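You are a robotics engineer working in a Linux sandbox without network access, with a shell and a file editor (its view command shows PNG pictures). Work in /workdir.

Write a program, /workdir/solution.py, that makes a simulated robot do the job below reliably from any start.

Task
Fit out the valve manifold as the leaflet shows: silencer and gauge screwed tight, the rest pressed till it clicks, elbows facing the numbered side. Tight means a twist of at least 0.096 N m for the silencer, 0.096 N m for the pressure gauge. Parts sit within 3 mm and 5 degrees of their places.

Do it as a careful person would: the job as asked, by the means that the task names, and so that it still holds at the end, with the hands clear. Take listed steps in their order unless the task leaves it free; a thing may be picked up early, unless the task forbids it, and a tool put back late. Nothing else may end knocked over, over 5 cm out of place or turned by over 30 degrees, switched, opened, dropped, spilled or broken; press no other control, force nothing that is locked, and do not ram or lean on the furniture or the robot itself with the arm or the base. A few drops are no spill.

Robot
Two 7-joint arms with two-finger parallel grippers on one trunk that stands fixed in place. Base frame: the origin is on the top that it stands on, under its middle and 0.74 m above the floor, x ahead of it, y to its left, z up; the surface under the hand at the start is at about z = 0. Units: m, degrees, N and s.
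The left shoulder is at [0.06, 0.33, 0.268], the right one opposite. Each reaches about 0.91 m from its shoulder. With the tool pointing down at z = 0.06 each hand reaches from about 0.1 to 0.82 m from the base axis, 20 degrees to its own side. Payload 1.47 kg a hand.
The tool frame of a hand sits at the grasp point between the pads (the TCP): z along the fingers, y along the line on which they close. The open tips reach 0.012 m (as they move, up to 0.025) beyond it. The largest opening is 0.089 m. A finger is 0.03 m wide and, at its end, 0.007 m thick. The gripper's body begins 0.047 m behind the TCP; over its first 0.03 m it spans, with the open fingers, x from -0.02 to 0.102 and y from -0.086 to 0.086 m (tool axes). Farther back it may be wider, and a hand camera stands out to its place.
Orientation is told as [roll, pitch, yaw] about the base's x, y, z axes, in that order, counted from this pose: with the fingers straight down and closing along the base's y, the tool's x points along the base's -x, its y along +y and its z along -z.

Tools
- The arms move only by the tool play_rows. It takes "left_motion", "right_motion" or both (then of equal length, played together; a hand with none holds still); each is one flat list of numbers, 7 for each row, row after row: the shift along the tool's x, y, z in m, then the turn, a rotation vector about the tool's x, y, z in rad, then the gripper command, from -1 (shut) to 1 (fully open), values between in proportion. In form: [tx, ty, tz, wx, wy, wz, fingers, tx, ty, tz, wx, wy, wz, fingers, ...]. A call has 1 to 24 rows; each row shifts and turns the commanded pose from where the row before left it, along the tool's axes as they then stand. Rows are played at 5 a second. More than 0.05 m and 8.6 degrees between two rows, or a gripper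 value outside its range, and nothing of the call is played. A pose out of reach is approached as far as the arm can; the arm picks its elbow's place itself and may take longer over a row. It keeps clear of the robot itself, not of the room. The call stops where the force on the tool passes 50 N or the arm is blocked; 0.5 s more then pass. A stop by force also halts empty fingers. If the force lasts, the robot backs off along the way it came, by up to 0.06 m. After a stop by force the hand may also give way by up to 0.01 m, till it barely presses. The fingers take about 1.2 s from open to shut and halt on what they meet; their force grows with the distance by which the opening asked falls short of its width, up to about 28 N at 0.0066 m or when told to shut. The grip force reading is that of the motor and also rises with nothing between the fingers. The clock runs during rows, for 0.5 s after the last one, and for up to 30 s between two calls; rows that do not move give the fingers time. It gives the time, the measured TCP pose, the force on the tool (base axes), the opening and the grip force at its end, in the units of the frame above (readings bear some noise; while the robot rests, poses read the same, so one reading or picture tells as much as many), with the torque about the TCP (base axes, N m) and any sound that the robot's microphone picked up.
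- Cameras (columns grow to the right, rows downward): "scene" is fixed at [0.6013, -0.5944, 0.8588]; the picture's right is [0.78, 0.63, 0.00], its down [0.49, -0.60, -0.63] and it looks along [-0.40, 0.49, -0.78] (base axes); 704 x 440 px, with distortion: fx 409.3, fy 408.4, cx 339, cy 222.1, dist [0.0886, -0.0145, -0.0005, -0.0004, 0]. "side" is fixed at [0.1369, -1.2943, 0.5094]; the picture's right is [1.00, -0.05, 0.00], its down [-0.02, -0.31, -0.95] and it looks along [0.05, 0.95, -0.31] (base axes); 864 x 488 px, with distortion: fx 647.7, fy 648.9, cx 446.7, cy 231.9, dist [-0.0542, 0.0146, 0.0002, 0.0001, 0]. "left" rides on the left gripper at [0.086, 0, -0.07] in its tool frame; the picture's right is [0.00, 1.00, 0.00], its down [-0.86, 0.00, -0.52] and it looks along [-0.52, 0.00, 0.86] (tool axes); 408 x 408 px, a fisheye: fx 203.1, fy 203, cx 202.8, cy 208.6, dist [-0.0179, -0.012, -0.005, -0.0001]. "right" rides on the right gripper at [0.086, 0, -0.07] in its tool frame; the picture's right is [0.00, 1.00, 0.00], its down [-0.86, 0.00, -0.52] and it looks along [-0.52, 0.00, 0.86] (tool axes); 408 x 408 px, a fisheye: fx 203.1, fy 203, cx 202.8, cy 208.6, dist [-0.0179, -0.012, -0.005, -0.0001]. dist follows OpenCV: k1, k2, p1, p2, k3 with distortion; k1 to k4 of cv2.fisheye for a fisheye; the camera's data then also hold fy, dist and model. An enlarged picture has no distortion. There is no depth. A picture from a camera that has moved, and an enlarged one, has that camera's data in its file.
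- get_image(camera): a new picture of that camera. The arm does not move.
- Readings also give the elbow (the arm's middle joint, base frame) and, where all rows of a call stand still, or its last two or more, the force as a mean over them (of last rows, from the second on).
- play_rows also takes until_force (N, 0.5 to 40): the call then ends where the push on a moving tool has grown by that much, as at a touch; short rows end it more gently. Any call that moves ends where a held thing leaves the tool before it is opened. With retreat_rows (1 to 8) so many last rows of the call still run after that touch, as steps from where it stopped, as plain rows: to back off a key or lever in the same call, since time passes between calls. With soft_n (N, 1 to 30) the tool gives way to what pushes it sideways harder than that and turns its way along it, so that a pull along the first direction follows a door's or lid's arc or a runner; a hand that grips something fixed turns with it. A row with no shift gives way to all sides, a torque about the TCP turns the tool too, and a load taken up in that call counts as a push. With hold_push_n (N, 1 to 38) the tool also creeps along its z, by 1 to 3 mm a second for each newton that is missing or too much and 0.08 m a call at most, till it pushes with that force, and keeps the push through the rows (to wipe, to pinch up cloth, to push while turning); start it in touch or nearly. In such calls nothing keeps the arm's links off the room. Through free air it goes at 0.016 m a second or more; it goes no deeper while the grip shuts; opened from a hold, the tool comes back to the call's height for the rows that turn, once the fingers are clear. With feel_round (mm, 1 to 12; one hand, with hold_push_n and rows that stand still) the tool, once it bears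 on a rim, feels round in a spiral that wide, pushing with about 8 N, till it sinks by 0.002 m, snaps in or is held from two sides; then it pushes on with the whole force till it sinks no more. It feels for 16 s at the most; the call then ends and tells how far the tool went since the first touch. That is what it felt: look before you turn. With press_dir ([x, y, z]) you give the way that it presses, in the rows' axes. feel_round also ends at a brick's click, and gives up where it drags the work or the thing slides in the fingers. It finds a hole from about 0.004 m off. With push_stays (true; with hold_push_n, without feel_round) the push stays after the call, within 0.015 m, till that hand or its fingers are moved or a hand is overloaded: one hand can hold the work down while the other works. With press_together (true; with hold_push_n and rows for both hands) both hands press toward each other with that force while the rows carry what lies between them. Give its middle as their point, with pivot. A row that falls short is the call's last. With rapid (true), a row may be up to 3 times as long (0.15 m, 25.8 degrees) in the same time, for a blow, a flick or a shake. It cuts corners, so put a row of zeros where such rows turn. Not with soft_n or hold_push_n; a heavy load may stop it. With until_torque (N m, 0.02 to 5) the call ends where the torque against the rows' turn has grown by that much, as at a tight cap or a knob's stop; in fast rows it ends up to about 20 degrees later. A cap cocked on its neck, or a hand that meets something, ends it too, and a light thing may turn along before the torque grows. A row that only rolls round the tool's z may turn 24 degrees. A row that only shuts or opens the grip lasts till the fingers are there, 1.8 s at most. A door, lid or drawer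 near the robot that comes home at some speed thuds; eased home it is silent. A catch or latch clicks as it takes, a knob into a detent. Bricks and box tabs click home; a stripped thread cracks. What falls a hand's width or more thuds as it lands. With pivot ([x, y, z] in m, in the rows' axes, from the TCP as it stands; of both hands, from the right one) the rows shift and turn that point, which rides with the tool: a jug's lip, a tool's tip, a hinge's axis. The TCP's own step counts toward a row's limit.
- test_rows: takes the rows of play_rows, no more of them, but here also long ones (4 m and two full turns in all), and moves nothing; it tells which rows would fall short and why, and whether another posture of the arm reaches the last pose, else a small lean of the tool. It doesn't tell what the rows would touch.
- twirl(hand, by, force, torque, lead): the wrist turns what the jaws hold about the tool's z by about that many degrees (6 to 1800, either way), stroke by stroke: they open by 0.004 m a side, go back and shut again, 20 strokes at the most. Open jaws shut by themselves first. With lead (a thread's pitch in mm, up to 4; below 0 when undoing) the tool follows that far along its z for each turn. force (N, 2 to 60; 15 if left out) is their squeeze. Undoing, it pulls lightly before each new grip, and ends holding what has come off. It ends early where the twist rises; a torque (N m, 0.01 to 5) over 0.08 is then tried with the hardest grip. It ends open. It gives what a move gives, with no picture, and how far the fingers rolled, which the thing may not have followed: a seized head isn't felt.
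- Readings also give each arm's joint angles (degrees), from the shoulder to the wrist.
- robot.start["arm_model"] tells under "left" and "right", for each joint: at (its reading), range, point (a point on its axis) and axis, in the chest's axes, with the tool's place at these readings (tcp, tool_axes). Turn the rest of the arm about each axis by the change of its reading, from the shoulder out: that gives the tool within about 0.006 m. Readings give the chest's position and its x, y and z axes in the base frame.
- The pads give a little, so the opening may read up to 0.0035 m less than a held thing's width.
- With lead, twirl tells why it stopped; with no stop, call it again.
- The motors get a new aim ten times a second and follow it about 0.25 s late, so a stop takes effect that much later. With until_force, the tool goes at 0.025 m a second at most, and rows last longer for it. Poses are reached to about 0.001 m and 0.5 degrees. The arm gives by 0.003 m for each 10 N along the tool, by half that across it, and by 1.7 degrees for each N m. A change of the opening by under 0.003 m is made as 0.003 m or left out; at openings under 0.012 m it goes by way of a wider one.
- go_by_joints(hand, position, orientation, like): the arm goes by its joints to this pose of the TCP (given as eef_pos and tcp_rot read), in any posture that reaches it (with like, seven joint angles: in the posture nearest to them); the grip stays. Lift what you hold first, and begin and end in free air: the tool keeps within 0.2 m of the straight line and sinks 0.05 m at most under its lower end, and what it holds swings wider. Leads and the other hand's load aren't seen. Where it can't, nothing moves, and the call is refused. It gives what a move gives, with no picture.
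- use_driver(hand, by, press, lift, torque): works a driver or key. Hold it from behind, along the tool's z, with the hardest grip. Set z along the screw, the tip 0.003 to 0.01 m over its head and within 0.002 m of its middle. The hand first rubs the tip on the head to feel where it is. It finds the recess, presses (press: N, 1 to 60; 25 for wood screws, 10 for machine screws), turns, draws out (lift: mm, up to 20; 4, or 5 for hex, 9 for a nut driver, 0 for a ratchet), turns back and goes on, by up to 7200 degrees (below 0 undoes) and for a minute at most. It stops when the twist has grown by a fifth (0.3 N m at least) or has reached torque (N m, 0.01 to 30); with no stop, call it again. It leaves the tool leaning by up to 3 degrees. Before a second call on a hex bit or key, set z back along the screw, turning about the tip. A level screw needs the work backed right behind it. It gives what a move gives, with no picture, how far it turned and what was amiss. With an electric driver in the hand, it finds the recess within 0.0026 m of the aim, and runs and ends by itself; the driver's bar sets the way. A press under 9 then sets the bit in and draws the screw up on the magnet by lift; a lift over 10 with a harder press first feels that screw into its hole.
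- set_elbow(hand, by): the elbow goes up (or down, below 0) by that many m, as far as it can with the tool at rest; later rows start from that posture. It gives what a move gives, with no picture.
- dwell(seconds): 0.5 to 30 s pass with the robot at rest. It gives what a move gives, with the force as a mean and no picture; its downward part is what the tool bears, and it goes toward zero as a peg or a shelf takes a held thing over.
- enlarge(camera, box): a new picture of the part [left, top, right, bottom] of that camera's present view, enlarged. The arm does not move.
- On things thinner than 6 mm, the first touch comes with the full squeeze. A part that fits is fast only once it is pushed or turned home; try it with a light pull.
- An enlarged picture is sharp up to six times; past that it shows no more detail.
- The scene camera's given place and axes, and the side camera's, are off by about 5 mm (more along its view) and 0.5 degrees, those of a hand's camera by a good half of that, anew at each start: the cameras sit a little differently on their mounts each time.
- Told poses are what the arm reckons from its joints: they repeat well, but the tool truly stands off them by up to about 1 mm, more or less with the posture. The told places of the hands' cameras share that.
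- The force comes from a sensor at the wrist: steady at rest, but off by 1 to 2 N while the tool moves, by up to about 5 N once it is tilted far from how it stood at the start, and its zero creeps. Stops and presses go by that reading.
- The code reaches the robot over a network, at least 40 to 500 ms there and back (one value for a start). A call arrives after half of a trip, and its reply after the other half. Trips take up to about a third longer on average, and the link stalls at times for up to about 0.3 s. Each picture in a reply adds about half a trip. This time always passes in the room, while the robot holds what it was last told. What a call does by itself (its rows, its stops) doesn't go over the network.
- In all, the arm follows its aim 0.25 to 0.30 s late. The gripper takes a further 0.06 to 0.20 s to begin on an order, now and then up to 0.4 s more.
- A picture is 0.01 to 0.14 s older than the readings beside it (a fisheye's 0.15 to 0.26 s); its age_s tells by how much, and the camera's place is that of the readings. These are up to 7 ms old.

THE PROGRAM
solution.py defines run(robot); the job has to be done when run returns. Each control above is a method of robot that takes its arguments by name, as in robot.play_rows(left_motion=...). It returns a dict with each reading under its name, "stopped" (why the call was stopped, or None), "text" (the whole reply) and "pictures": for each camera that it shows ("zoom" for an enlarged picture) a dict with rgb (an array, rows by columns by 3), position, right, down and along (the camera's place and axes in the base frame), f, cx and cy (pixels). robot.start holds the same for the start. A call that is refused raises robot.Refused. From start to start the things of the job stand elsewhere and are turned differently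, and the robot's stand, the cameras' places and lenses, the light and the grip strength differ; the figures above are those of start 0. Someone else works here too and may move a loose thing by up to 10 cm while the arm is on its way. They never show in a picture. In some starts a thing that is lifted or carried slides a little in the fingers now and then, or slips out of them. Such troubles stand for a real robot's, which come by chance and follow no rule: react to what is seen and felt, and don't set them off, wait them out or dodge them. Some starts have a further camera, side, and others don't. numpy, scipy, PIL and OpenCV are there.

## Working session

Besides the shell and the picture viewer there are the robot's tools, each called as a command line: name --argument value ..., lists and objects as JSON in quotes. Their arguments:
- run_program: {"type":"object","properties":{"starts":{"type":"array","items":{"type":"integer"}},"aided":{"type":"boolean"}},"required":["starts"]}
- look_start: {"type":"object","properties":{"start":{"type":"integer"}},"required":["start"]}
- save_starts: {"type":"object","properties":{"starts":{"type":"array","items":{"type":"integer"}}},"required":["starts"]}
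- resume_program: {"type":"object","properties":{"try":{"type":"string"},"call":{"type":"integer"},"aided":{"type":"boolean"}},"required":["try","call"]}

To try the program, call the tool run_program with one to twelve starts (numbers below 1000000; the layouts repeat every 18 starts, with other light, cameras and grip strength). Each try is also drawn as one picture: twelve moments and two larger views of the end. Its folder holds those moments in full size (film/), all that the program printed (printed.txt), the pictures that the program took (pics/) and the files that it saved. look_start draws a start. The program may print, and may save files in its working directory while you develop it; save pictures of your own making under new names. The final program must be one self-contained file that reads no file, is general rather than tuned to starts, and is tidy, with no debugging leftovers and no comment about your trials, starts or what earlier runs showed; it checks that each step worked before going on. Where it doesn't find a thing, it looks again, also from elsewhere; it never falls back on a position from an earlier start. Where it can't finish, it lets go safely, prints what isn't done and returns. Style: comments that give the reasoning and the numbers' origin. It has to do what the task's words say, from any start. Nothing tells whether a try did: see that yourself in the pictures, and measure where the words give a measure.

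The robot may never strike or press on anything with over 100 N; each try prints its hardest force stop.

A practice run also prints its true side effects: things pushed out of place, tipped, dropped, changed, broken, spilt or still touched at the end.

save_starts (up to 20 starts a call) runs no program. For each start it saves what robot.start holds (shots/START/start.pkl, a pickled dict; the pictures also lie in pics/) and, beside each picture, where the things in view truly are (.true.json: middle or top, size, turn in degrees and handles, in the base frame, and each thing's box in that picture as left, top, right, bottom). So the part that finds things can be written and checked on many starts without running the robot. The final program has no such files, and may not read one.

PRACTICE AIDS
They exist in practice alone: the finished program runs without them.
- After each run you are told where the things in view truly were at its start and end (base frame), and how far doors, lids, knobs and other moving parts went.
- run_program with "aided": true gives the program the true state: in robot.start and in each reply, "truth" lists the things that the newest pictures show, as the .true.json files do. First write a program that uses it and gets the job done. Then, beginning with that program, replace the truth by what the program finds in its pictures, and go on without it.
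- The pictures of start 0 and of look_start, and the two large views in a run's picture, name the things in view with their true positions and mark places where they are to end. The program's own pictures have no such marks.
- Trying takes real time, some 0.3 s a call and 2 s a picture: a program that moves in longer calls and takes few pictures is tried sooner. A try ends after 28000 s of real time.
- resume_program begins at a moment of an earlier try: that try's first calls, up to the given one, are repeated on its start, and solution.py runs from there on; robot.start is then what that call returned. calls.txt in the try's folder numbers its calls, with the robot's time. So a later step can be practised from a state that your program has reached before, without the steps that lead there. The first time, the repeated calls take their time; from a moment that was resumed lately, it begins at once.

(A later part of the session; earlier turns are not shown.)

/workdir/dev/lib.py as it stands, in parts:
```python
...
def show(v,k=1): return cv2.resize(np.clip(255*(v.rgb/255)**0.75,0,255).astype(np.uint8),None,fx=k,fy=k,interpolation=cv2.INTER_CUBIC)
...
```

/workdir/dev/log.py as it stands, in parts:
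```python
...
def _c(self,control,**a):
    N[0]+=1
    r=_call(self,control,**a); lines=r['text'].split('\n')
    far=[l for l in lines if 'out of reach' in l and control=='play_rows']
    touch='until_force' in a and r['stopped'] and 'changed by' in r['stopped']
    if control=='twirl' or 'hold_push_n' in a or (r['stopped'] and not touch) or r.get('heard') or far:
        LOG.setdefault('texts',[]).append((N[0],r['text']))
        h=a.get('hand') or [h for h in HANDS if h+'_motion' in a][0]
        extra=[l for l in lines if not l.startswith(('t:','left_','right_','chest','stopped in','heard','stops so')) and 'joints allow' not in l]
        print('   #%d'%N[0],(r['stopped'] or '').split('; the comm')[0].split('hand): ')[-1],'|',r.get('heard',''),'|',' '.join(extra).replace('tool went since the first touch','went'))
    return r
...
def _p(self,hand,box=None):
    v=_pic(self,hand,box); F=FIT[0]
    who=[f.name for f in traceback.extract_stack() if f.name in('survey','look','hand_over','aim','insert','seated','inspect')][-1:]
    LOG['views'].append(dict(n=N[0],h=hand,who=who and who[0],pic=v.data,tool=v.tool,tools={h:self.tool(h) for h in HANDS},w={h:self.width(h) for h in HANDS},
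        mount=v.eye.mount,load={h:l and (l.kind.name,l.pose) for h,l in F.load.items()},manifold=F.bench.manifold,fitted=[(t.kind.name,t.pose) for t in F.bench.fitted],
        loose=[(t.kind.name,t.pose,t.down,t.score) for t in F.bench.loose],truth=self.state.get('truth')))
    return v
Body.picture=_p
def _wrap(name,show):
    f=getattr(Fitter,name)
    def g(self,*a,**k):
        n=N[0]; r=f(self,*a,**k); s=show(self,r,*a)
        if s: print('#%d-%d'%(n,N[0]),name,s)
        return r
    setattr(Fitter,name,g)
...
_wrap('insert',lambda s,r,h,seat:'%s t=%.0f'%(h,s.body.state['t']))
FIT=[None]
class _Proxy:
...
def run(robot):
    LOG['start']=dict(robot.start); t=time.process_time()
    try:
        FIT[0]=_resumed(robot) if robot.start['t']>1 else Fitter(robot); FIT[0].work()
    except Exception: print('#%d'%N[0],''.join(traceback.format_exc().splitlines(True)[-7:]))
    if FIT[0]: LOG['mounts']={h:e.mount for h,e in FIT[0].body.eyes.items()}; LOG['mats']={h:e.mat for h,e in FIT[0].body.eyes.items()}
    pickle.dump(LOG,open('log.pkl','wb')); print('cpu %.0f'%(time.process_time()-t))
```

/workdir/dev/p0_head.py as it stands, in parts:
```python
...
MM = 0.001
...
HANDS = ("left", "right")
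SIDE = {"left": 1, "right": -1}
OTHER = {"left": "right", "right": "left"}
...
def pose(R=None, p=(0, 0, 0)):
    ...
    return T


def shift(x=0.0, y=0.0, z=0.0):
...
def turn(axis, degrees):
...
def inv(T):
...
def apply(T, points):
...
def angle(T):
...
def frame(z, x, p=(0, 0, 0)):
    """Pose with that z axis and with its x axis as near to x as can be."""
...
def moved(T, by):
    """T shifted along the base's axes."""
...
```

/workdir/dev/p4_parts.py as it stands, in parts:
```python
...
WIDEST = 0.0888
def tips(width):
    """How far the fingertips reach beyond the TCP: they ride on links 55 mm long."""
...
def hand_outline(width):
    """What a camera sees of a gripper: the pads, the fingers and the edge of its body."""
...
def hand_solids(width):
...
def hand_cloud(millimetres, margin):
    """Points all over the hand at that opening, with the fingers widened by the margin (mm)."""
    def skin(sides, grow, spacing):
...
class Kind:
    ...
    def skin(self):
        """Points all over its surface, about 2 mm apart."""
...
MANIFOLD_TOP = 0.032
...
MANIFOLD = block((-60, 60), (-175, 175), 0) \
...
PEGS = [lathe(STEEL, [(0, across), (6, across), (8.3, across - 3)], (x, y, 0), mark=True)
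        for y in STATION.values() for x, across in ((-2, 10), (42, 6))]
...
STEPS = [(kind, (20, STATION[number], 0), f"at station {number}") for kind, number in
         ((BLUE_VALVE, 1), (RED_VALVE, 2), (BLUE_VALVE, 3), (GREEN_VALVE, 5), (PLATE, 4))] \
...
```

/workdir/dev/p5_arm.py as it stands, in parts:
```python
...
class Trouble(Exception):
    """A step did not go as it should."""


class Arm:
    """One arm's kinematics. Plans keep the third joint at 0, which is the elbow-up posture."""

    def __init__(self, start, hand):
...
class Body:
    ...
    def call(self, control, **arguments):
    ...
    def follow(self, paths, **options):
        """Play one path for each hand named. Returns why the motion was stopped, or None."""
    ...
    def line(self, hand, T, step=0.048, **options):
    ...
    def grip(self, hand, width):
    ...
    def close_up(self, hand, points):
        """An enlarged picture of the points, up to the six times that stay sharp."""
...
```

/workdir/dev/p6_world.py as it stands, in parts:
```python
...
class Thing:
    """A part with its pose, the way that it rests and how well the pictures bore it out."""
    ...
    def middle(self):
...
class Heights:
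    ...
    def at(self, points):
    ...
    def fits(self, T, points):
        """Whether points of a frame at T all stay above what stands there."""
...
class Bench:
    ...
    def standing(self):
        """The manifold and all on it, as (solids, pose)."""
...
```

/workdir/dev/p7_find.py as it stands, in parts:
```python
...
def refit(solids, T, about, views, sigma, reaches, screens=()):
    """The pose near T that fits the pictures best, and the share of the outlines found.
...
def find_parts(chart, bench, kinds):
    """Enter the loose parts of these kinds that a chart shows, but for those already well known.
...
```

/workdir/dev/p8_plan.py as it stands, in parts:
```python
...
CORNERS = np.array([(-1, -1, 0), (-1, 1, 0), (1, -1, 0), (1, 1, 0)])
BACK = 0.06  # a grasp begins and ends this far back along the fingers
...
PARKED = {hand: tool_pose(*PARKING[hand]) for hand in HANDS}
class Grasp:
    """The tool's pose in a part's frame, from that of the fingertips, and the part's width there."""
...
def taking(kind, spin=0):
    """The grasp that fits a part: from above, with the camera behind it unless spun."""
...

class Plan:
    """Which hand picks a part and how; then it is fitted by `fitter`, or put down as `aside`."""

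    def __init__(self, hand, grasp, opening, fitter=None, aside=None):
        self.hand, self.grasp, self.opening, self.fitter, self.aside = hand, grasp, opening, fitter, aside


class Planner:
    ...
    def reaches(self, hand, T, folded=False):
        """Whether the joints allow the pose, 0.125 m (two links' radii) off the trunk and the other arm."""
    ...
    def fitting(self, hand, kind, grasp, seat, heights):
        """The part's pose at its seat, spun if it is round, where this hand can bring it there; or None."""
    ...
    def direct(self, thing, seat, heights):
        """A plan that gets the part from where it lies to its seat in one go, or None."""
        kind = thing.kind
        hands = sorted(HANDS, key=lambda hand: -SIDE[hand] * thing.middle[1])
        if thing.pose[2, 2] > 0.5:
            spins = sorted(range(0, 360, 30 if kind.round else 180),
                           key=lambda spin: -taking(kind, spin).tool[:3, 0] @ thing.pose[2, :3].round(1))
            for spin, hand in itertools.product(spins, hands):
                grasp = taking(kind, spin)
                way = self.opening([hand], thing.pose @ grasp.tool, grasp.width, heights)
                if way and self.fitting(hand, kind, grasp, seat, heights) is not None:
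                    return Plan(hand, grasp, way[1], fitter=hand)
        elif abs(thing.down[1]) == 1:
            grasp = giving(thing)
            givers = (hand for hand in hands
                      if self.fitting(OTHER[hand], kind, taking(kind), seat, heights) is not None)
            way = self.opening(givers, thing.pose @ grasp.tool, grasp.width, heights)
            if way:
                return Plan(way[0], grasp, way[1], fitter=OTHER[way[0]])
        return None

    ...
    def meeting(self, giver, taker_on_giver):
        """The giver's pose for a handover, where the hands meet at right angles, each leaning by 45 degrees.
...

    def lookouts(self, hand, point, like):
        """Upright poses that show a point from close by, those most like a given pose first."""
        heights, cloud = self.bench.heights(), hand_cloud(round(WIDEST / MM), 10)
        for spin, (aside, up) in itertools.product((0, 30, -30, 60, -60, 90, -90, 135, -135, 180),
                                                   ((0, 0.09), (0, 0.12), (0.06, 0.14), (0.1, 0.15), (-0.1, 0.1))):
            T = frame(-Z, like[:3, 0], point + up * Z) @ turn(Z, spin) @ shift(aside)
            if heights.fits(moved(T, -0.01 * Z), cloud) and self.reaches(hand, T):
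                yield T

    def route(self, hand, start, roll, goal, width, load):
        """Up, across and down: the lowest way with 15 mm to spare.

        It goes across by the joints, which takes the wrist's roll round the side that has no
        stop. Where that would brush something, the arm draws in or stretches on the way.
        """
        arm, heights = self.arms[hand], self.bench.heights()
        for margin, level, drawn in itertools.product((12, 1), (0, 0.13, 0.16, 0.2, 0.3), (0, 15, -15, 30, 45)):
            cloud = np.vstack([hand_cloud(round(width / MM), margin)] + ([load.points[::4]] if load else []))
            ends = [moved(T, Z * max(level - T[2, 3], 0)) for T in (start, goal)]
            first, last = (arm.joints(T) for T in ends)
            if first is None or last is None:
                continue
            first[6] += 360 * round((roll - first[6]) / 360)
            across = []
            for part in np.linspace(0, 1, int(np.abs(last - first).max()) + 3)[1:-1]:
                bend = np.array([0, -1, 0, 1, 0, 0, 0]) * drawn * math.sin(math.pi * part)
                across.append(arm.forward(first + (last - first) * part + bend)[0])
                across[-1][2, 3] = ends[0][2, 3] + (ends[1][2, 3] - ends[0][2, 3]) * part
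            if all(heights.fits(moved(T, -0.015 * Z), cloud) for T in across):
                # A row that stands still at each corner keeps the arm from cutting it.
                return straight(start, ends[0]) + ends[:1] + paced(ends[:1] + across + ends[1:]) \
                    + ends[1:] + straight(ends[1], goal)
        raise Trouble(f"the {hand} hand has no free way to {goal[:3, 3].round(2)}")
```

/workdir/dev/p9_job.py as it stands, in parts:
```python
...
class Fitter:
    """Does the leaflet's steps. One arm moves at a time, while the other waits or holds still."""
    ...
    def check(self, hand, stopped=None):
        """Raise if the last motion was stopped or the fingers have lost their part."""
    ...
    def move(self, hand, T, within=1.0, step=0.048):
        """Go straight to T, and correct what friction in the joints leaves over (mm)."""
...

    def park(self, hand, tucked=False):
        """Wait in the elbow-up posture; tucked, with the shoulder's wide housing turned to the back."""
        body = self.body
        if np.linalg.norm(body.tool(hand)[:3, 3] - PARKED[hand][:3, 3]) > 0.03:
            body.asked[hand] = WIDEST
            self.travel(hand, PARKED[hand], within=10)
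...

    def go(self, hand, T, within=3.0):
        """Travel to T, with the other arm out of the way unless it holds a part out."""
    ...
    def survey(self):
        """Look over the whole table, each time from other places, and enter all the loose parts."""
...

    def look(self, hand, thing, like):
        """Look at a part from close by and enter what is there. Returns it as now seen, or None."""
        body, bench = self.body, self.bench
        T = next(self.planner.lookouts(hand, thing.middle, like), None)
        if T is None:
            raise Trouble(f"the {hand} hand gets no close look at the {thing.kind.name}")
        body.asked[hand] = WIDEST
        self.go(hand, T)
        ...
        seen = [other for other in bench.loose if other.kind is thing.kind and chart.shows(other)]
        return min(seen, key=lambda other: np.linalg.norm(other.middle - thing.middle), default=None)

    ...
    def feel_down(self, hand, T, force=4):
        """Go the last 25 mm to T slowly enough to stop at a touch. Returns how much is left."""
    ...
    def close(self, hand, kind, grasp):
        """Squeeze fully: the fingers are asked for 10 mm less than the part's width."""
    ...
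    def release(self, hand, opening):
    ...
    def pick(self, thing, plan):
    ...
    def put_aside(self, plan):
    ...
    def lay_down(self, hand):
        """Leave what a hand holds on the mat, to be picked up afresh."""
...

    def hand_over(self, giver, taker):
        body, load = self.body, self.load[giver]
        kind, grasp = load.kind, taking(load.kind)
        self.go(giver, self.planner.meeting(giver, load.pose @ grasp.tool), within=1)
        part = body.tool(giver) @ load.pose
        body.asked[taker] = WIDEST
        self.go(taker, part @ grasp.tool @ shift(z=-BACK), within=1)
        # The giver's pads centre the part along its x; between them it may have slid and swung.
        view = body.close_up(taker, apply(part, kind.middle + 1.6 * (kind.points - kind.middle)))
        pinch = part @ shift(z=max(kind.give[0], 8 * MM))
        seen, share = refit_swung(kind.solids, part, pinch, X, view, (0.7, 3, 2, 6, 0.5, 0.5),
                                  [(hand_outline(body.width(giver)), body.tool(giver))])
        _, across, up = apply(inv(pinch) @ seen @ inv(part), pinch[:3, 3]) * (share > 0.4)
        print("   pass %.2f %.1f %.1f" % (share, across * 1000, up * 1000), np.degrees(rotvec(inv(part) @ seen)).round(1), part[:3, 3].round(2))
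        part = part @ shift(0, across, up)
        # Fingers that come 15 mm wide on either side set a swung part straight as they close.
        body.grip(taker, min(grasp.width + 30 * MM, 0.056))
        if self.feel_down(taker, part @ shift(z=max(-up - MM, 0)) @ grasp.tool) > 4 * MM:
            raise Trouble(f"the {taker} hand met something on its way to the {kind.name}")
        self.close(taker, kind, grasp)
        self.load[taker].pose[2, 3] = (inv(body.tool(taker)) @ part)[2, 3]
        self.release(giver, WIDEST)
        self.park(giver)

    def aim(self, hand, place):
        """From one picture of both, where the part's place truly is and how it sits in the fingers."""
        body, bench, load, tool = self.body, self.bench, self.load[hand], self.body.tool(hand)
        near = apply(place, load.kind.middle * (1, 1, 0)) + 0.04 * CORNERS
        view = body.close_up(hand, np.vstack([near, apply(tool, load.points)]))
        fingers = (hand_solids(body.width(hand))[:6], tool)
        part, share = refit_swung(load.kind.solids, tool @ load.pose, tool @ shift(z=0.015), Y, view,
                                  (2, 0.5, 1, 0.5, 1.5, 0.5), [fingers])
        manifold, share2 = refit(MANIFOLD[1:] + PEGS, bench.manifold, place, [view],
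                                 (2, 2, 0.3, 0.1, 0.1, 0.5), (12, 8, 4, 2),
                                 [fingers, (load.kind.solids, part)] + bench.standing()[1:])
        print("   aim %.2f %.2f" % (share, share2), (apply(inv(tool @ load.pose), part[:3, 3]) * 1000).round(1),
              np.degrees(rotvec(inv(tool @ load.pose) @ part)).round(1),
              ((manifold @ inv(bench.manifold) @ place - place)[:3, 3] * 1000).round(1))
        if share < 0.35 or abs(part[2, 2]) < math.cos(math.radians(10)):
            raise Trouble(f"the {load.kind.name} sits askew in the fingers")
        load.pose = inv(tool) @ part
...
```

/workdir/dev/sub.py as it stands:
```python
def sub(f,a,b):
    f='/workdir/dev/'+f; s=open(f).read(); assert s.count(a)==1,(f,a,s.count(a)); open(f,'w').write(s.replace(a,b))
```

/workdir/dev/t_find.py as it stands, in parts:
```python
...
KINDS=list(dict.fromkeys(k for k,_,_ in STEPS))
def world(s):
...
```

View /workdir/runs/020_start19/film.png

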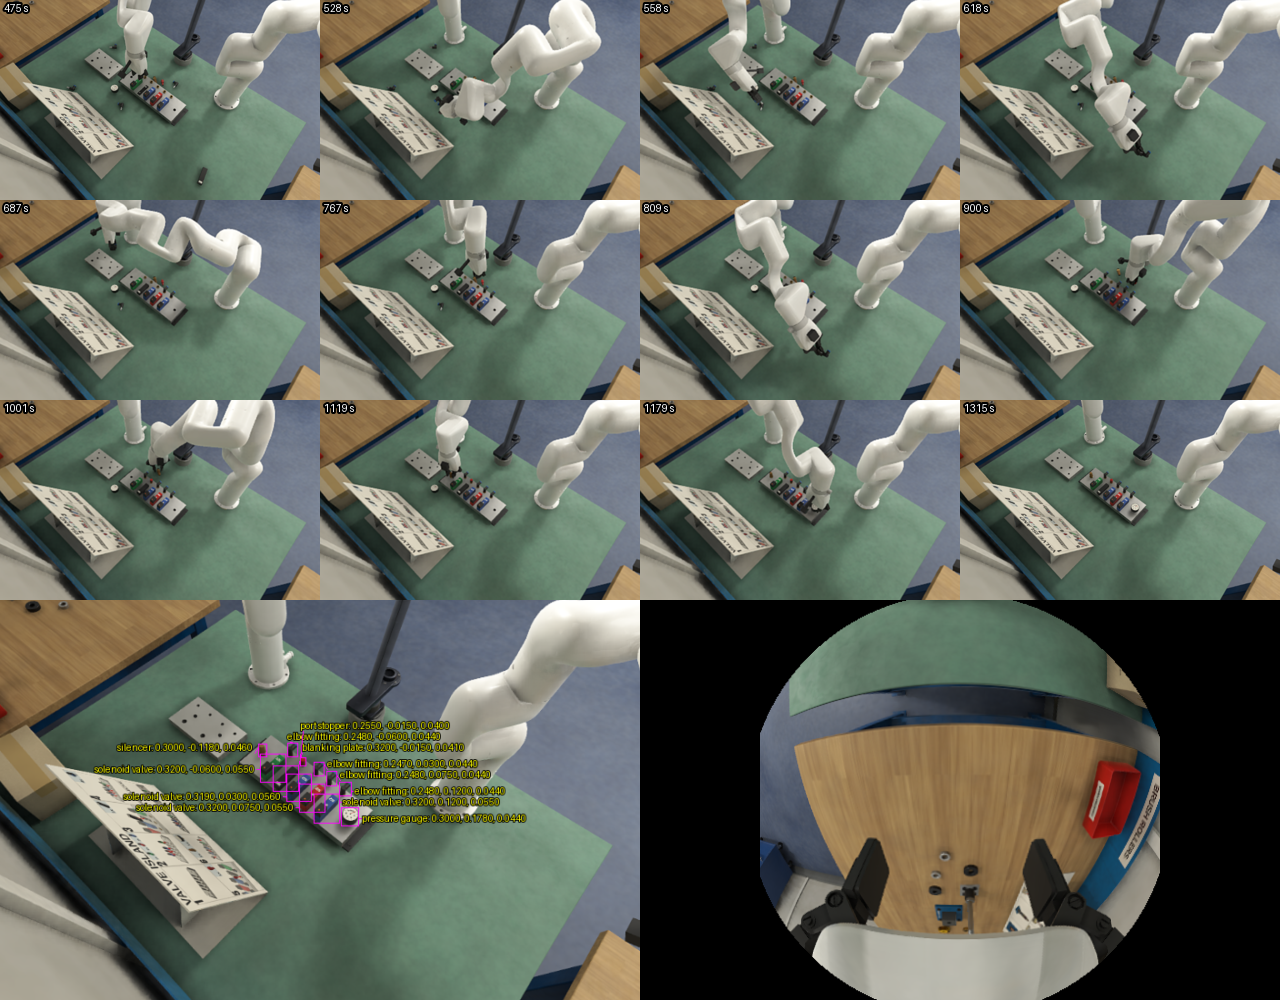

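```bash
cd /workdir; python3 - <<'E'
import pickle
D=pickle.load(open('runs/020_start19/log.pkl','rb'))
for n,t in D['texts']:
    if n in (273,409,503,505,468): print(n); print(t); print()
E
tail -5 runs/020_start19/calls.txt | cut -c1-200
```

```text
273
t: 582.0
left_eef_pos: [0.3346, 0.7349, 0.2998]
left_tcp_rot: [0.2, 0.0, 90.2]
left_contact_force: [0.0, -0.5, 0.0]
left_mean force: [-0.16, -0.29, -0.03]
left_torque: [0.07, -0.01, 0.0]
left_grip_width: 0.0888
left_grasp_force: 0.0
left_joint angles: [-34.0, 2.3, -22.3, 102.6, 0.7, 75.4, -146.2]
left_elbow: [0.0989, 0.38, 0.559]
right_eef_pos: [0.2505, 0.1201, 0.0676]
right_tcp_rot: [0.2, -1.1, 179.7]
right_contact_force: [-6.0, -12.7, 28.5]
right_mean force: [-5.91, -11.98, 27.24]
right_torque: [-0.3, 0.26, 0.02]
right_grip_width: 0.014
right_grasp_force: 25.0
right_joint angles: [24.2, 24.3, 44.0, 122.3, -23.4, 42.9, 83.6]
right_elbow: [0.1861, -0.233, 0.5199]
right joints allow a turn about the tool's z of: [100.0, -280.0]
chest position: [-0.0002, 0.0, 0.268]
chest axes: [[1.0, 0.0, 0.0002], [0.0, 1.0, 0.0001], [-0.0002, -0.0001, 1.0]]
heard: snap
stops so far: 1, the hardest at 50 N

409
t: 853.4
left_eef_pos: [0.2507, -0.0595, 0.0683]
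left_tcp_rot: [1.0, 0.3, -180.0]
left_contact_force: [-0.6, -0.1, 1.8]
left_mean force: [-0.66, 1.86, 7.64]
left_torque: [0.06, -0.07, 0.0]
left_grip_width: 0.014
left_grasp_force: 27.9
left_joint angles: [2.3, 17.4, 60.7, 135.9, -25.3, 37.1, 82.3]
left_elbow: [0.17, 0.2801, 0.5401]
right_eef_pos: [0.3351, -0.7352, 0.2994]
right_tcp_rot: [-0.1, 0.0, -89.9]
right_contact_force: [0.6, -0.4, 0.2]
right_mean force: [0.51, -0.24, 0.21]
right_torque: [0.06, 0.12, 0.01]
right_grip_width: 0.0888
right_grasp_force: 0.0
right_joint angles: [-60.0, 2.1, 4.3, 102.7, -0.2, 75.2, -145.7]
right_elbow: [0.0952, -0.3819, 0.5589]
left joints allow a turn about the tool's z of: [290.0, -100.0]
the left tool went since the first touch: [-0.0008, 0.001, -0.0123]
chest position: [-0.0001, 0.0, 0.268]
chest axes: [[1.0, 0.0, 0.0], [0.0, 1.0, 0.0], [0.0, 0.0, 1.0]]
stops so far: 1, the hardest at 50 N
stopped in row 10 (left hand): it sank and bears again, or is held from two sides; the commanded pose is now the measured one

468
t: 978.0
left_eef_pos: [0.3373, 0.7354, 0.302]
left_tcp_rot: [0.0, -0.1, 89.8]
left_contact_force: [-0.2, -0.4, 0.1]
left_mean force: [-0.07, -0.36, -0.11]
left_torque: [0.05, -0.04, 0.0]
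left_grip_width: 0.0888
left_grasp_force: 0.1
left_joint angles: [-47.8, 2.2, -7.9, 102.2, 0.2, 75.5, -146.0]
left_elbow: [0.0971, 0.3818, 0.5591]
right_eef_pos: [0.2551, -0.0151, 0.0637]
right_tcp_rot: [0.3, 0.5, -179.6]
right_contact_force: [-5.9, -8.3, 21.1]
right_mean force: [-8.09, -11.56, 26.35]
right_torque: [-0.32, 0.06, 0.03]
right_grip_width: 0.014
right_grasp_force: 23.5
right_joint angles: [-26.9, -8.9, 87.2, 148.7, 15.7, 32.7, 46.5]
right_elbow: [0.0451, -0.264, 0.5578]
right joints allow a turn about the tool's z of: [160.0, -230.0]
chest position: [-0.0001, 0.0, 0.268]
chest axes: [[1.0, 0.0, 0.0002], [0.0, 1.0, 0.0], [-0.0002, 0.0, 1.0]]
heard: snap
stops so far: 1, the hardest at 50 N

503
t: 1118.5
left_eef_pos: [0.3365, 0.7362, 0.299]
left_tcp_rot: [0.1, 0.1, 90.1]
left_contact_force: [-0.3, -0.7, 0.1]
left_mean force: [-0.31, -0.81, 0.08]
left_torque: [0.08, -0.05, 0.0]
left_grip_width: 0.0888
left_grasp_force: 0.1
left_joint angles: [-56.5, 2.4, 0.8, 102.4, -0.1, 75.3, -145.6]
left_elbow: [0.096, 0.384, 0.5591]
right_eef_pos: [0.2998, -0.1185, 0.0704]
right_tcp_rot: [0.2, -1.0, 19.6]
right_contact_force: [-0.2, 0.1, 0.4]
right_mean force: [-0.04, 0.21, -0.2]
right_torque: [-0.02, -0.01, 0.01]
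right_grip_width: 0.0244
right_grasp_force: 0.0
right_joint angles: [-18.5, -23.9, 65.5, 157.6, 36.7, 37.6, 175.2]
right_elbow: [-0.0189, -0.253, 0.545]
chest position: [-0.0001, 0.0, 0.268]
chest axes: [[1.0, 0.0, 0.0], [0.0, 1.0, 0.0], [0.0, 0.0, 1.0]]
stops so far: 1, the hardest at 50 N
fingers rolled: 1060.0
strokes: 7

505
t: 1140.6
left_eef_pos: [0.3365, 0.7362, 0.299]
left_tcp_rot: [0.1, 0.1, 90.1]
left_contact_force: [-0.3, -0.7, 0.0]
left_mean force: [-0.28, -0.64, -0.01]
left_torque: [0.08, -0.05, 0.0]
left_grip_width: 0.0888
left_grasp_force: 0.1
left_joint angles: [-56.5, 2.4, 0.8, 102.4, -0.1, 75.3, -145.6]
left_elbow: [0.096, 0.384, 0.5591]
right_eef_pos: [0.2998, -0.1184, 0.0698]
right_tcp_rot: [-0.3, 0.9, 173.3]
right_contact_force: [-0.2, -0.2, 0.7]
right_mean force: [-0.19, 0.0, 0.66]
right_torque: [0.02, -0.01, 0.02]
right_grip_width: 0.0248
right_grasp_force: 0.1
right_joint angles: [8.5, -13.6, 35.7, 159.2, 14.2, 31.9, 38.1]
right_elbow: [0.0279, -0.3041, 0.5631]
chest position: [-0.0001, 0.0, 0.268]
chest axes: [[1.0, 0.0, 0.0], [0.0, 1.0, 0.0], [0.0, 0.0, 1.0]]
stops so far: 1, the hardest at 50 N
fingers rolled: 10.0
strokes: 2
stopped: the twist at the wrist rose to the torque asked for

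533 1305.1 s play_rows
534 1305.2 s enlarge
535 1311.5 s play_rows
536 1313.3 s play_rows
537 1314.9 s go_by_joints
```

```bash
cd /workdir/dev; cp p9_job.py /tmp/p9_old.py; python3 - <<'E'
exec(open('sub.py').read())
s=open('p9_job.py').read()
a=s.index("    def hand_over(self"); head=s[:a]
tail='''    def hand_over(self, giver, taker):
        body, load = self.body, self.load[giver]
        kind, grasp = load.kind, taking(load.kind)
        self.go(giver, self.planner.meeting(giver, load.pose @ grasp.tool), within=1)
        part = body.tool(giver) @ load.pose
        body.asked[taker] = WIDEST
        self.go(taker, part @ grasp.tool @ shift(z=-BACK), within=1)
        # The giver's pads centre the part along its x; between them it may have slid and swung.
        view = body.close_up(taker, apply(part, kind.middle + 1.6 * (kind.points - kind.middle)))
        pinch = part @ shift(z=max(kind.give[0], 8 * MM))
        seen, share = refit_swung(kind.solids, part, pinch, X, view, (0.7, 3, 2, 6, 0.5, 0.5),
                                  [(hand_outline(body.width(giver)), body.tool(giver))])
        _, across, up = apply(inv(pinch) @ seen @ inv(part), pinch[:3, 3]) * (share > 0.4)
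        part = part @ shift(0, across, up)
        # Fingers that come 15 mm wide on either side set a swung part straight as they close.
        body.grip(taker, min(grasp.width + 30 * MM, 0.056))
        if self.feel_down(taker, part @ shift(z=max(-up - MM, 0)) @ grasp.tool) > 4 * MM:
            raise Trouble(f"the {taker} hand met something on its way to the {kind.name}")
        self.check(giver)
        self.close(taker, kind, grasp)
        self.load[taker].pose[2, 3] = (inv(body.tool(taker)) @ part)[2, 3]
        self.release(giver, WIDEST)
        self.park(giver)

    # ---- fitting

    def aim(self, hand, place):
        """From one picture of both, where the part's place truly is and how it sits in the fingers."""
        body, bench, load, tool = self.body, self.bench, self.load[hand], self.body.tool(hand)
        near = apply(place, load.kind.middle * (1, 1, 0)) + 0.04 * CORNERS
        view = body.close_up(hand, np.vstack([near, apply(tool, load.points)]))
        fingers = (hand_solids(body.width(hand))[:6], tool)
        part, share = refit_swung(load.kind.solids, tool @ load.pose, tool @ shift(z=0.015), Y, view,
                                  (2, 0.5, 1, 0.5, 1.5, 0.5), [fingers])
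        if share < 0.35 or part[2, 2] < math.cos(math.radians(20)):
            raise Trouble(f"the {load.kind.name} sits askew in the fingers")
        load.pose = inv(tool) @ part
        manifold, share = refit(MANIFOLD[1:] + PEGS, bench.manifold, place, [view],
                                (2, 2, 0.3, 0.1, 0.1, 0.5), (12, 8, 4, 2),
                                [fingers, (load.kind.solids, part)] + bench.standing()[1:])
        return manifold @ inv(bench.manifold) @ place if share > 0.3 else place

    def push(self, hand, force, **options):
        """Push along the fingers with that force for some two seconds."""
        self.body.follow({hand: [self.body.tool(hand)] * 12}, hold_push_n=force, **options)
        self.check(hand)

    def set_in(self, hand, seat):
        """Bring the held part into its hole or onto its pegs. Returns its pose when home.

        Once in, a push fit stands 1.3 mm short of home and a thread 4 mm; on a rim, 7.5 mm or more.
        """
        body, load = self.body, self.load[hand]
        kind = load.kind
        grasp = Grasp(inv(load.pose) @ shift(z=tips(body.width(hand))), body.width(hand))
        planned = self.planner.fitting(hand, kind, grasp, seat, self.bench.heights())
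        if planned is None:
            raise Trouble(f"the place of the {kind.name} is not free")
        rim = self.bench.fixed.at(apply(planned, kind.skin[kind.skin[:, 2] < MM] * 1.5)).max() - seat[2, 3]
        self.go(hand, moved(planned, (rim + 0.02) * Z) @ inv(load.pose), within=1)
        for _ in range(3):
            place = self.aim(hand, planned)
            self.move(hand, moved(place, (rim + 0.002) * Z) @ inv(load.pose), within=0.5)
            for force, options in ((8, {}), (10, {"feel_round": 4})):
                self.push(hand, force, **options)
                if (body.tool(hand) @ load.pose - place)[2, 3] < (6 if kind.thread else 4) * MM:
                    return place
            self.move(hand, moved(body.tool(hand), 0.02 * Z))
        raise Trouble(f"the {kind.name} does not go into its place")

    def press_home(self, hand, place):
        """Press harder and harder until the part clicks. Returns whether it did."""
        body, kind = self.body, self.load[hand].kind
        for force in (18, 24, 30):
            if "snap" not in body.heard:
                self.push(hand, force)
        if "snap" not in body.heard and not self.stands(hand, kind, place):
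            raise Trouble(f"the {kind.name} slid in the fingers and is not in its place")
        self.release(hand, body.width(hand) + 12 * MM)
        for force in (30, 38):  # what slides in the grip takes more from the shut fingertips
            if "snap" not in body.heard:
                body.grip(hand, 0)
                above = body.tool(hand)
                body.line(hand, above @ shift(z=BACK), step=0.003, until_force=4)
                self.push(hand, force)
                self.move(hand, above, within=5)
        return "snap" in body.heard

    def screw_home(self, hand, place):
        """Turn the part in until the twist is half as much again as the 0.096 N m that count as tight.

        The thread has three turns of 1.3 mm. One that never stops, or binds at once, has not taken.
        """
        body, load = self.body, self.load[hand]
        width, rolled, tight = body.width(hand), 0, False
        while not tight and rolled < 2500:
            reply = body.call("twirl", hand=hand, by=1260, force=25, torque=0.15, lead=1.3)
            rolled += max(abs(reply["fingers rolled"]), 100)
            tight = "torque asked for" in str(reply["stopped"])
        if not tight or rolled < 450:
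            body.call("twirl", hand=hand, by=-min(rolled + 360, 1800), force=25, lead=-1.3)
            body.grip(hand, max(width - 10 * MM, 0))
            raise Trouble(f"the thread of the {load.kind.name} has not taken")
        self.release(hand, width + 12 * MM)
        return True

    def stands(self, hand, kind, place):
        """Whether the picture shows the part upright in its place, no more than 4 mm short of home."""
        body = self.body
        view = body.close_up(hand, apply(place, kind.middle + 1.6 * (kind.points - kind.middle)))
        seen, share = refit(kind.solids, place, place, [view], (0.5, 0.5, 3, 1, 1, 1), (16, 10, 6, 3, 2),
                            [(hand_solids(body.width(hand))[:6], body.tool(hand))] + self.bench.standing()[1:])
        return share > 0.35 and (seen - place)[2, 3] < 4 * MM

    def insert(self, hand, seat):
        kind, self.body.heard = self.load[hand].kind, ""
        place = self.set_in(hand, seat)
        if not (self.screw_home if kind.thread else self.press_home)(hand, place):
            raise Stuck(f"the {kind.name} is in its place but does not click")
        self.bench.fitted.append(Thing(kind, place))

    # ---- the steps

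    def choose(self, kind, seat):
        """A part of that kind, just seen from close by, and a plan for it.

        One that has fallen on the manifold comes first, since it is in the way of the others.
        """
        things = [thing for thing in self.bench.loose if thing.kind is kind]
        for thing in sorted(things, key=lambda thing: -thing.score - (thing.middle[2] > MANIFOLD_TOP)):
            plan, looker = self.planner.plan(thing, seat), None
            for _ in HANDS:  # what one hand sees may call for the other
                if thing in self.bench.loose and (looker is None or plan and plan.hand != looker):
                    looker, seen = self.look(thing, plan)
                    if seen is None and thing.score > 0.3:
                        raise Trouble(f"the {kind.name} is not where it was")
                    thing, plan = seen, seen and self.planner.plan(seen, seat)
            if plan and looker:
                return thing, plan
        raise Trouble(f"no {kind.name} is found that a hand can take")

    def step(self, kind, seat):
        """One go at a step: it ends with the part fitted, or shifted to where it can be taken."""
        thing, plan = self.choose(kind, seat)
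        self.pick(thing, plan)
        if plan.aside:
            self.put_aside(plan)
        else:
            if plan.fitter != plan.hand:
                self.hand_over(plan.hand, plan.fitter)
            self.insert(plan.fitter, seat)

    def clear(self):
        """Empty both hands and take them away, an empty one first."""
        body = self.body
        for hand in sorted(HANDS, key=lambda hand: self.load[hand] is not None):
            if not self.parked(hand) and body.tool(hand)[2, 3] < 0.2:
                if not self.load[hand]:
                    body.grip(hand, body.width(hand) + 8 * MM)
                self.check(hand, body.line(hand, body.tool(hand) @ shift(z=-BACK)))
            if self.load[hand]:
                self.lay_down(hand)
            self.park(hand)

    def work(self):
        """The steps in their order. After any trouble the hands are cleared and the table is surveyed anew."""
        fitted, goes, surveyed = self.bench.fitted, [0] * len(STEPS), False
        while len(fitted) < len(STEPS) and goes[len(fitted)] < 12:
            kind, place, where = STEPS[len(fitted)]
            goes[len(fitted)] += 1
            try:
                if not surveyed:
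                    self.clear()
                    self.survey()
                    surveyed = True
                self.step(kind, self.bench.place(place))
            except Trouble as trouble:
                print(f"{kind.name} {where}: {trouble}")
                surveyed = False
                if isinstance(trouble, Stuck):
                    break
        try:
            self.clear()
        except Trouble as trouble:
            print(f"The hands are not clear: {trouble}")
        undone = [f"{kind.name} {where}" for kind, _, where in STEPS[len(fitted):]]
        print("Not done: " + ", ".join(undone) if undone else "All parts are fitted.")


def run(robot):
    Fitter(robot).work()
'''
open('p9_job.py','w').write(head+tail)
sub('p9_job.py','''    def park(self, hand, tucked=False):''','''    def parked(self, hand):
        return np.linalg.norm(self.body.tool(hand)[:3, 3] - PARKED[hand][:3, 3]) < 0.03

    def park(self, hand, tucked=False):''')
sub('p9_job.py','''        if np.linalg.norm(body.tool(hand)[:3, 3] - PARKED[hand][:3, 3]) > 0.03:
            body.asked''','''        if not self.parked(hand):
            body.asked''')
sub('p9_job.py','''    def look(self, hand, thing, like):
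        """Look at a part from close by and enter what is there. Returns it as now seen, or None."""
        body, bench = self.body, self.bench
        T = next(self.planner.lookouts(hand, thing.middle, like), None)
        if T is None:
            raise Trouble(f"the {hand} hand gets no close look at the {thing.kind.name}")
''','''    def look(self, thing, plan):
        """Look at a part from close by, with the hand that is to take it, and enter what is there.

        Returns that hand, and the part as now seen or None.
        """
        body, bench = self.body, self.bench
        hand, T = self.planner.lookout(thing, plan)
''')
sub('p9_job.py','''        return min(seen, key=lambda other: np.linalg.norm(other.middle - thing.middle), default=None)''',
'''        return hand, min(seen, key=lambda other: np.linalg.norm(other.middle - thing.middle), default=None)''')
sub('p5_arm.py','''    """A step did not go as it should."""
''','''    """A step did not go as it should."""


class Stuck(Trouble):
    """A step cannot be done, and trying it again would not help."""
''')
s=open('p8_plan.py').read()
a=s.index("    def lookouts("); b=s.index("    def route(")
s=s[:a]+'''    def lookout(self, thing, plan):
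        """A hand and an upright pose for a close look at a part, as like the planned grasp as can be."""
        heights, cloud = self.bench.heights(), hand_cloud(round(WIDEST / MM), 10)
        like = (thing.pose @ plan.grasp.tool)[:3, 0] if plan else X
        for hand, spin, (aside, up) in itertools.product(
                [plan.hand, OTHER[plan.hand]] if plan else nearest_hands(thing),
                (0, 30, -30, 60, -60, 90, -90, 135, -135, 180),
                ((0, 0.09), (0, 0.12), (0.06, 0.14), (0.1, 0.15), (-0.1, 0.1))):
            T = frame(-Z, like, thing.middle + up * Z) @ turn(Z, spin) @ shift(aside)
            if heights.fits(moved(T, -0.01 * Z), cloud) and self.reaches(hand, T):
                return hand, T
        raise Trouble(f"neither hand gets a close look at the {thing.kind.name}")

'''+s[b:]
s=s.replace('''        hands = sorted(HANDS, key=lambda hand: -SIDE[hand] * thing.middle[1])
''','''        hands = nearest_hands(thing)
''')
s=s.replace('''class Plan:
''','''def nearest_hands(thing):
    return sorted(HANDS, key=lambda hand: -SIDE[hand] * thing.middle[1])


class Plan:
''')
open('p8_plan.py','w').write(s)
E
python3 - <<'E'
import re
s=open('/workdir/dev/log.py').read()
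a=s.index("def _wrap("); b=s.index("FIT=[None]")
s=s[:a]+'''BUF=[]
def _note(t): BUF.append(t)
def _flush():
    if BUF: LINES.append(' '.join(BUF)); BUF.clear()
def _wrap(name,show):
    f=getattr(Fitter,name)
    def g(self,*a,**k):
        n=N[0]; r=f(self,*a,**k); s=show(self,r,*a,**k)
        if s: _note(s)
        return r
    setattr(Fitter,name,g)
def _mm(v): return ','.join('%.1f'%x for x in np.array(v)*1000)
_wrap('survey',lambda s,r:'#%d SURVEY '%N[0]+' '.join('%s%.1f'%(t.kind.name[:3],t.score) for t in s.bench.loose))
_wrap('look',lambda s,r,t,p:'#%d look %s %s %s'%(N[0],r[0][0],t.kind.name[:3],r[1] and ('%s %.2f'%(_mm(r[1].middle),r[1].score))))
_wrap('pick',lambda s,r,t,p:'w%.1f/%.1f%s'%(s.body.width(p.hand)*1000,p.grasp.width*1000,' ASIDE' if p.aside else ''))
PL=[None]
def _aim(s,r,h,p): PL[0]=r; return '#%d seat %s'%(N[0],_mm((r-p)[:2,3]))
_wrap('aim',_aim)
def _left(s,h): return '%.1f'%((s.body.tool(h)@s.load[h].pose-PL[0])[2,3]*1000) if s.load[h] else '-'
_wrap('push',lambda s,r,h,f,**k:'%d%s:%s'%(f,'F' if k else '',_left(s,h)))
_wrap('stands',lambda s,r,*a:'STANDS %s'%r)
def _ins(s,r,h,seat): _note('ok %s t=%.0f'%(h[0],s.body.state['t'])); _flush()
_wrap('insert',_ins)
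_rs=refit_swung
def refit_swung(solids,T,pinch,axis,*a):
    r=_rs(solids,T,pinch,axis,*a); _note('%s %.2f %s %.0fd'%('pass' if axis is X else 'held',r[1],_mm(apply(inv(T),r[0][:3,3])),angle(inv(T)@r[0]))); return r
LINES=[]; _print=print
def print(*a): _flush(); t='#%d '%N[0]+' '.join(map(str,a)); LINES.append(t); _print(t)
'''+s[b:]
s=s.replace("""    if control=='twirl' or 'hold_push_n' in a or (r['stopped'] and not touch) or r.get('heard') or far:""","""    if 'feel_round' in a: touch=True
    if control=='twirl' or (r['stopped'] and not touch) or r.get('heard') or far:""")
s=s.replace("""        print('   #%d'%N[0],(r['stopped'] or '').split('; the comm')[0].split('hand): ')[-1],'|',r.get('heard',''),'|',' '.join(extra).replace('tool went since the first touch','went'))""",
"""        _note('[#%d %s]'%(N[0],' '.join(filter(None,[(r['stopped'] or '').split('; the comm')[0].split('hand): ')[-1][:70],str(r.get('heard','')),str(r.get('fingers rolled','')),' '.join(far)[:80]]))))""")
s=s.replace("'insert','seated','inspect'","'stands'")
s=s.replace("""print('cpu %.0f'%(time.process_time()-t))""","""print('cpu %.0f'%(time.process_time()-t)); open('trace.txt','w').write('\\n'.join(LINES)+'\\n')""")
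s=s.replace("print('#%d'%N[0],''.join(","print(''.join(")
open('/workdir/dev/log.py','w').write(s)
E
./build.sh log.py
cat > t_np.py <<'E'
exec(open('/workdir/dev/t_find.py').read().split("if __name__")[0])
import os
def cached(s):
    D,charts,B,tt=world(s)
    for c in charts: find_parts(c,B,KINDS)
    return D,B
E
ls ../runs/*/survey.pkl | tr '\n' ' '
```

```text
1598 ../solution.py
../runs/008_start20/survey.pkl ../runs/008_start25/survey.pkl ../runs/008_start26/survey.pkl ../runs/008_start27/survey.pkl ../runs/008_start32/survey.pkl ../runs/008_start33/survey.pkl ../runs/009_start45/survey.pkl ../runs/009_start63/survey.pkl ../runs/011_start53/survey.pkl ../runs/012_start46/survey.pkl ../runs/012_start47/survey.pkl ../runs/012_start48/survey.pkl ../runs/012_start50/survey.pkl ../runs/012_start51/survey.pkl ../runs/013_start18/survey.pkl 
```

run_program --starts '[72]'

```text
start 72: the program ran to its end; ended at 1613 s after 654 calls; force stops 0; side effects: none; picture: runs/021_start72/film.png
truly, at the start (base frame, m): solenoid valve middle [0.464, 0.3, 0.01], turned -128.0 degrees; solenoid valve middle [0.43, 0.078, 0.01], turned 3.0 degrees; solenoid valve middle [0.165, 0.183, 0.01], turned 14.0 degrees; blanking plate middle [0.296, 0.426, 0.009], turned -8.0 degrees; solenoid valve middle [0.349, 0.308, 0.01], turned 8.0 degrees; elbow fitting middle [0.431, -0.173, 0.007], turned 139.0 degrees; elbow fitting middle [0.085, -0.208, 0.007], turned -160.0 degrees; elbow fitting middle [0.394, -0.076, 0.007], turned 120.0 degrees; elbow fitting middle [0.489, -0.317, 0.007], turned 114.0 degrees; port stopper middle [0.312, -0.447, 0.007], turned -65.0 degrees; pressure gauge middle [0.205, -0.324, 0.02], turned 154.0 degrees;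 silencer middle [0.256, -0.411, 0.008], turned -27.0 degrees; leaflet middle [0.641, -0.041, 0.133], turned -76.0 degrees
truly, at the end (base frame, m): solenoid valve middle [0.32, 0.029, 0.056], turned -90.0 degrees; solenoid valve middle [0.319, 0.075, 0.056], turned -90.0 degrees; solenoid valve middle [0.32, 0.12, 0.055], turned -90.0 degrees; blanking plate middle [0.32, -0.015, 0.041], turned -90.0 degrees; solenoid valve middle [0.32, -0.06, 0.055], turned -90.0 degrees; elbow fitting middle [0.247, 0.075, 0.044], turned -90.0 degrees; elbow fitting middle [0.247, -0.06, 0.044], turned -90.0 degrees; elbow fitting middle [0.247, 0.12, 0.044], turned -90.0 degrees; elbow fitting middle [0.248, 0.03, 0.044], turned -89.0 degrees; port stopper middle [0.255, -0.015, 0.04], turned -89.0 degrees; pressure gauge middle [0.3, 0.178, 0.044], turned 161.0 degrees; silencer middle [0.3, -0.118, 0.046], turned -173.0 degrees; undrilled tube middle [0.39, 1.05, 0.03], turned -90.0 degrees; undrilled tube middle [0.45, 1.05, 0.03], turned -90.0 degrees
#270 elbow in port 2: the elbow is no longer in the right hand
#391 elbow in port 5: the elbow is no longer in the right hand
#545 gauge in the left-hand hole: the gauge is no longer in the left hand
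#585 gauge in the left-hand hole: the fingers met something on their way to the gauge
#654 All parts are fitted.
#654 cpu 99
```

```bash
cd /workdir; cat runs/021_start72/trace.txt
```

```text
#29 SURVEY red0.7 blu0.8 blu0.5 elb0.6 elb0.5 gre0.7 bla0.5 gau0.5 sil0.7 elb0.4 sto0.7 elb0.4 #34 look r blu 164.8,182.3,9.7 0.66 w71.9/72.0 pass 0.86 -0.6,-0.9,-1.5 1d held 0.82 -1.1,0.0,-0.9 0d #60 seat -0.3,0.3 8:4.4 10F:3.0 [#66 snap] 18:-0.9 ok l t=149
#72 look l red 429.6,77.9,9.7 0.81 #76 look r red 430.2,77.0,9.8 0.69 w46.1/46.2 ASIDE #95 look l red 441.8,58.6,9.6 0.78 w71.9/72.0 pass 0.96 -1.0,-0.9,-1.2 1d held 0.90 -1.4,-0.0,0.0 1d #121 seat -0.8,0.1 8:5.6 10F:2.4 18:1.8 [#127 snap] 24:-0.5 ok r t=296
#133 look l blu 463.7,300.2,9.6 0.72 w71.9/72.0 pass 0.89 -1.0,-0.6,-1.3 1d held 0.91 -2.0,-0.0,-2.4 2d #160 seat -0.6,-0.3 8:5.6 10F:2.6 [#166 snap] 18:-0.5 ok r t=385
#173 look l gre 348.4,307.8,9.6 0.72 w71.9/72.0 pass 0.92 -1.1,-0.4,-1.2 1d held 0.77 -1.0,-0.0,-0.6 2d #197 seat -0.6,-0.0 8:5.2 10F:3.4 18:1.6 [#204 snap] 24:-2.3 ok r t=470
#212 look l bla 295.9,425.2,8.9 0.68 w20.0/20.0 held 0.78 -1.7,0.1,-1.0 0d #222 seat 0.0,0.0 8:6.1 [#227 it sank and bears again, or is held from two sides snap] 10F:-0.7 ok l t=513
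#232 look r elb 394.1,-76.8,7.0 0.40 w8.1/8.0 pass 0.74 0.3,0.2,0.1 1d held 0.79 0.1,0.1,0.0 1d #254 seat -0.3,-0.2 8:1.2 18:1.1 [#258 snap] 24:-0.2 ok l t=583
#264 look r elb 84.9,-208.5,7.0 0.53 [#270 the held thing left the tool]
#270 elbow in port 2: the elbow is no longer in the right hand
#301 SURVEY elb0.6 elb0.1 gau0.5 sil0.6 elb0.2 elb0.4 elb0.2 sto0.8 elb0.5 #305 look l elb None #309 look r elb 430.7,-173.6,7.0 0.46 w8.1/8.0 pass 0.75 0.3,-0.5,-0.3 1d held 0.68 -0.5,-0.0,-0.6 0d #331 seat -0.8,-0.0 8:13.8 10F:1.6 18:1.4 [#338 snap] 24:0.4 ok l t=760
#345 look r elb 488.6,-317.4,7.0 0.45 w8.1/8.0 pass 0.78 0.3,1.4,-0.7 1d held 0.73 -0.2,-0.0,-0.7 1d #371 seat -0.3,-0.4 8:1.5 18:1.3 [#377 snap] 24:-0.1 ok l t=841
#383 look r elb 78.8,-209.8,7.0 0.54 w46.1/47.5 ASIDE [#391 the held thing left the tool]
#391 elbow in port 5: the elbow is no longer in the right hand
#415 SURVEY elb0.2 gau0.5 elb0.1 sil0.7 elb0.5 elb0.3 sto0.7 #419 look l elb None #422 look l elb 190.1,-241.4,7.0 0.51 w8.1/8.0 pass 0.63 0.4,-0.8,-0.3 0d held 0.71 -0.2,-0.2,-0.7 1d #447 seat -0.2,-0.3 8:1.2 18:1.0 [#451 snap] 24:-0.4 ok r t=1020
#456 look r sto 311.7,-446.9,7.4 0.76 w8.1/8.0 pass 0.82 -0.4,0.2,-0.4 0d held 0.60 -0.3,-0.0,0.1 0d #481 seat -0.3,-0.4 8:1.4 18:1.2 [#487 snap] 24:-0.8 ok l t=1093
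#494 look r sil 256.1,-411.1,9.7 0.62 w19.7/16.8 ASIDE #506 look r sil 280.7,-480.6,9.7 0.68 w19.7/18.5 pass 0.84 -0.1,0.5,0.5 2d held 0.95 -0.4,0.1,-0.2 0d #530 seat -0.2,-0.1 8:4.2 [#533 the twist at the wrist rose to the torque asked for 1058.0] ok l t=1261
#538 look l gau 205.0,-324.2,19.7 0.57 [#545 the held thing left the tool]
#545 gauge in the left-hand hole: the gauge is no longer in the left hand
#574 SURVEY gau0.6 #580 look l gau 207.1,-301.2,19.8 0.43 [#585 left hand out of reach, approached as far as the arm can: row 8 (row 8: the arm ]
#585 gauge in the left-hand hole: the fingers met something on their way to the gauge
#611 SURVEY gau0.7 #616 look l gau 207.1,-301.2,19.7 0.45 w39.7/40.0 pass 0.80 -0.3,-0.6,-1.1 0d held 0.64 -1.3,-0.1,-1.1 2d #643 seat -0.6,-0.3 8:3.6 [#646 1020.0] [#647 the twist at the wrist rose to the torque asked for 40.0] ok r t=1602
#654 All parts are fitted.
#654 cpu 99
```

```bash
cd /workdir; ls -la --time-style=full-iso solution.py runs/021_start72 | cut -c30-; python3 - <<'E'
import pickle
D=pickle.load(open('runs/021_start72/log.pkl','rb'))
for n,t in D['texts']:
    if n in (585,): print(n); print(t); print()
E
sed -n '266,271p;386,392p;541,546p' runs/021_start72/calls.txt
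```

```text
3 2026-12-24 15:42:10.292499924 +0000 solution.py



 4096 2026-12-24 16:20:15.880694122 +0000 .
 4096 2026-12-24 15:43:16.028793813 +0000 ..
14507 1970-01-01 00:00:00.000000000 +0000 calls.txt
 4096 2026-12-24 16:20:15.812694125 +0000 film
68995 1970-01-01 00:00:00.000000000 +0000 film.png
73565 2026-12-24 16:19:20.276696619 +0000 log.pkl
 4096 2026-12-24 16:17:08.363269317 +0000 pics
  325 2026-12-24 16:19:20.276696619 +0000 printed.txt
80293 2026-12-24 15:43:16.034843651 +0000 solution.py
 3266 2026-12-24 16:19:20.281107992 +0000 trace.txt
585
t: 1367.8
left_eef_pos: [0.2068, -0.2923, 0.0398]
left_tcp_rot: [0.0, -0.8, 85.8]
left_contact_force: [0.3, 1.1, -0.7]
left_torque: [-0.17, 0.05, 0.01]
left_grip_width: 0.0525
left_grasp_force: 0.1
left_joint angles: [57.7, 49.6, 26.6, 80.5, -24.4, 56.4, -4.1]
left_elbow: [0.1749, 0.1028, 0.422]
left hand out of reach, approached as far as the arm can: row 8 (row 8: the arm would meet the robot's body; short by 0.003 m and 0.0 degrees)
right_eef_pos: [0.3347, -0.735, 0.3001]
right_tcp_rot: [-0.1, -0.2, -89.9]
right_contact_force: [-1.0, -0.4, -0.3]
right_torque: [0.07, -0.16, 0.0]
right_grip_width: 0.0887
right_grasp_force: 0.1
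right_joint angles: [-164.1, -6.6, 104.8, 102.9, 6.4, 75.4, -150.8]
right_elbow: [0.119, -0.366, 0.5583]
left joints allow a turn about the tool's z of: [30.0, 0.0]
chest position: [0.0001, 0.0, 0.268]
chest axes: [[1.0, 0.0, 0.0], [0.0, 1.0, 0.0], [0.0, 0.0, 1.0]]

266 601.3 s play_rows
267 602.2 s play_rows
268 603.1 s play_rows
269 606.1 s play_rows
270 607.4 s play_rows
271 608.5 s play_rows
386 862.6 s play_rows
387 863.5 s play_rows
388 866.5 s play_rows
389 868.0 s play_rows
390 869.5 s play_rows
391 871.4 s play_rows
392 872.5 s play_rows
541 1276.1 s play_rows
542 1277.0 s play_rows
543 1279.5 s play_rows
544 1280.8 s play_rows
545 1282.3 s play_rows
546 1283.6 s play_rows
```

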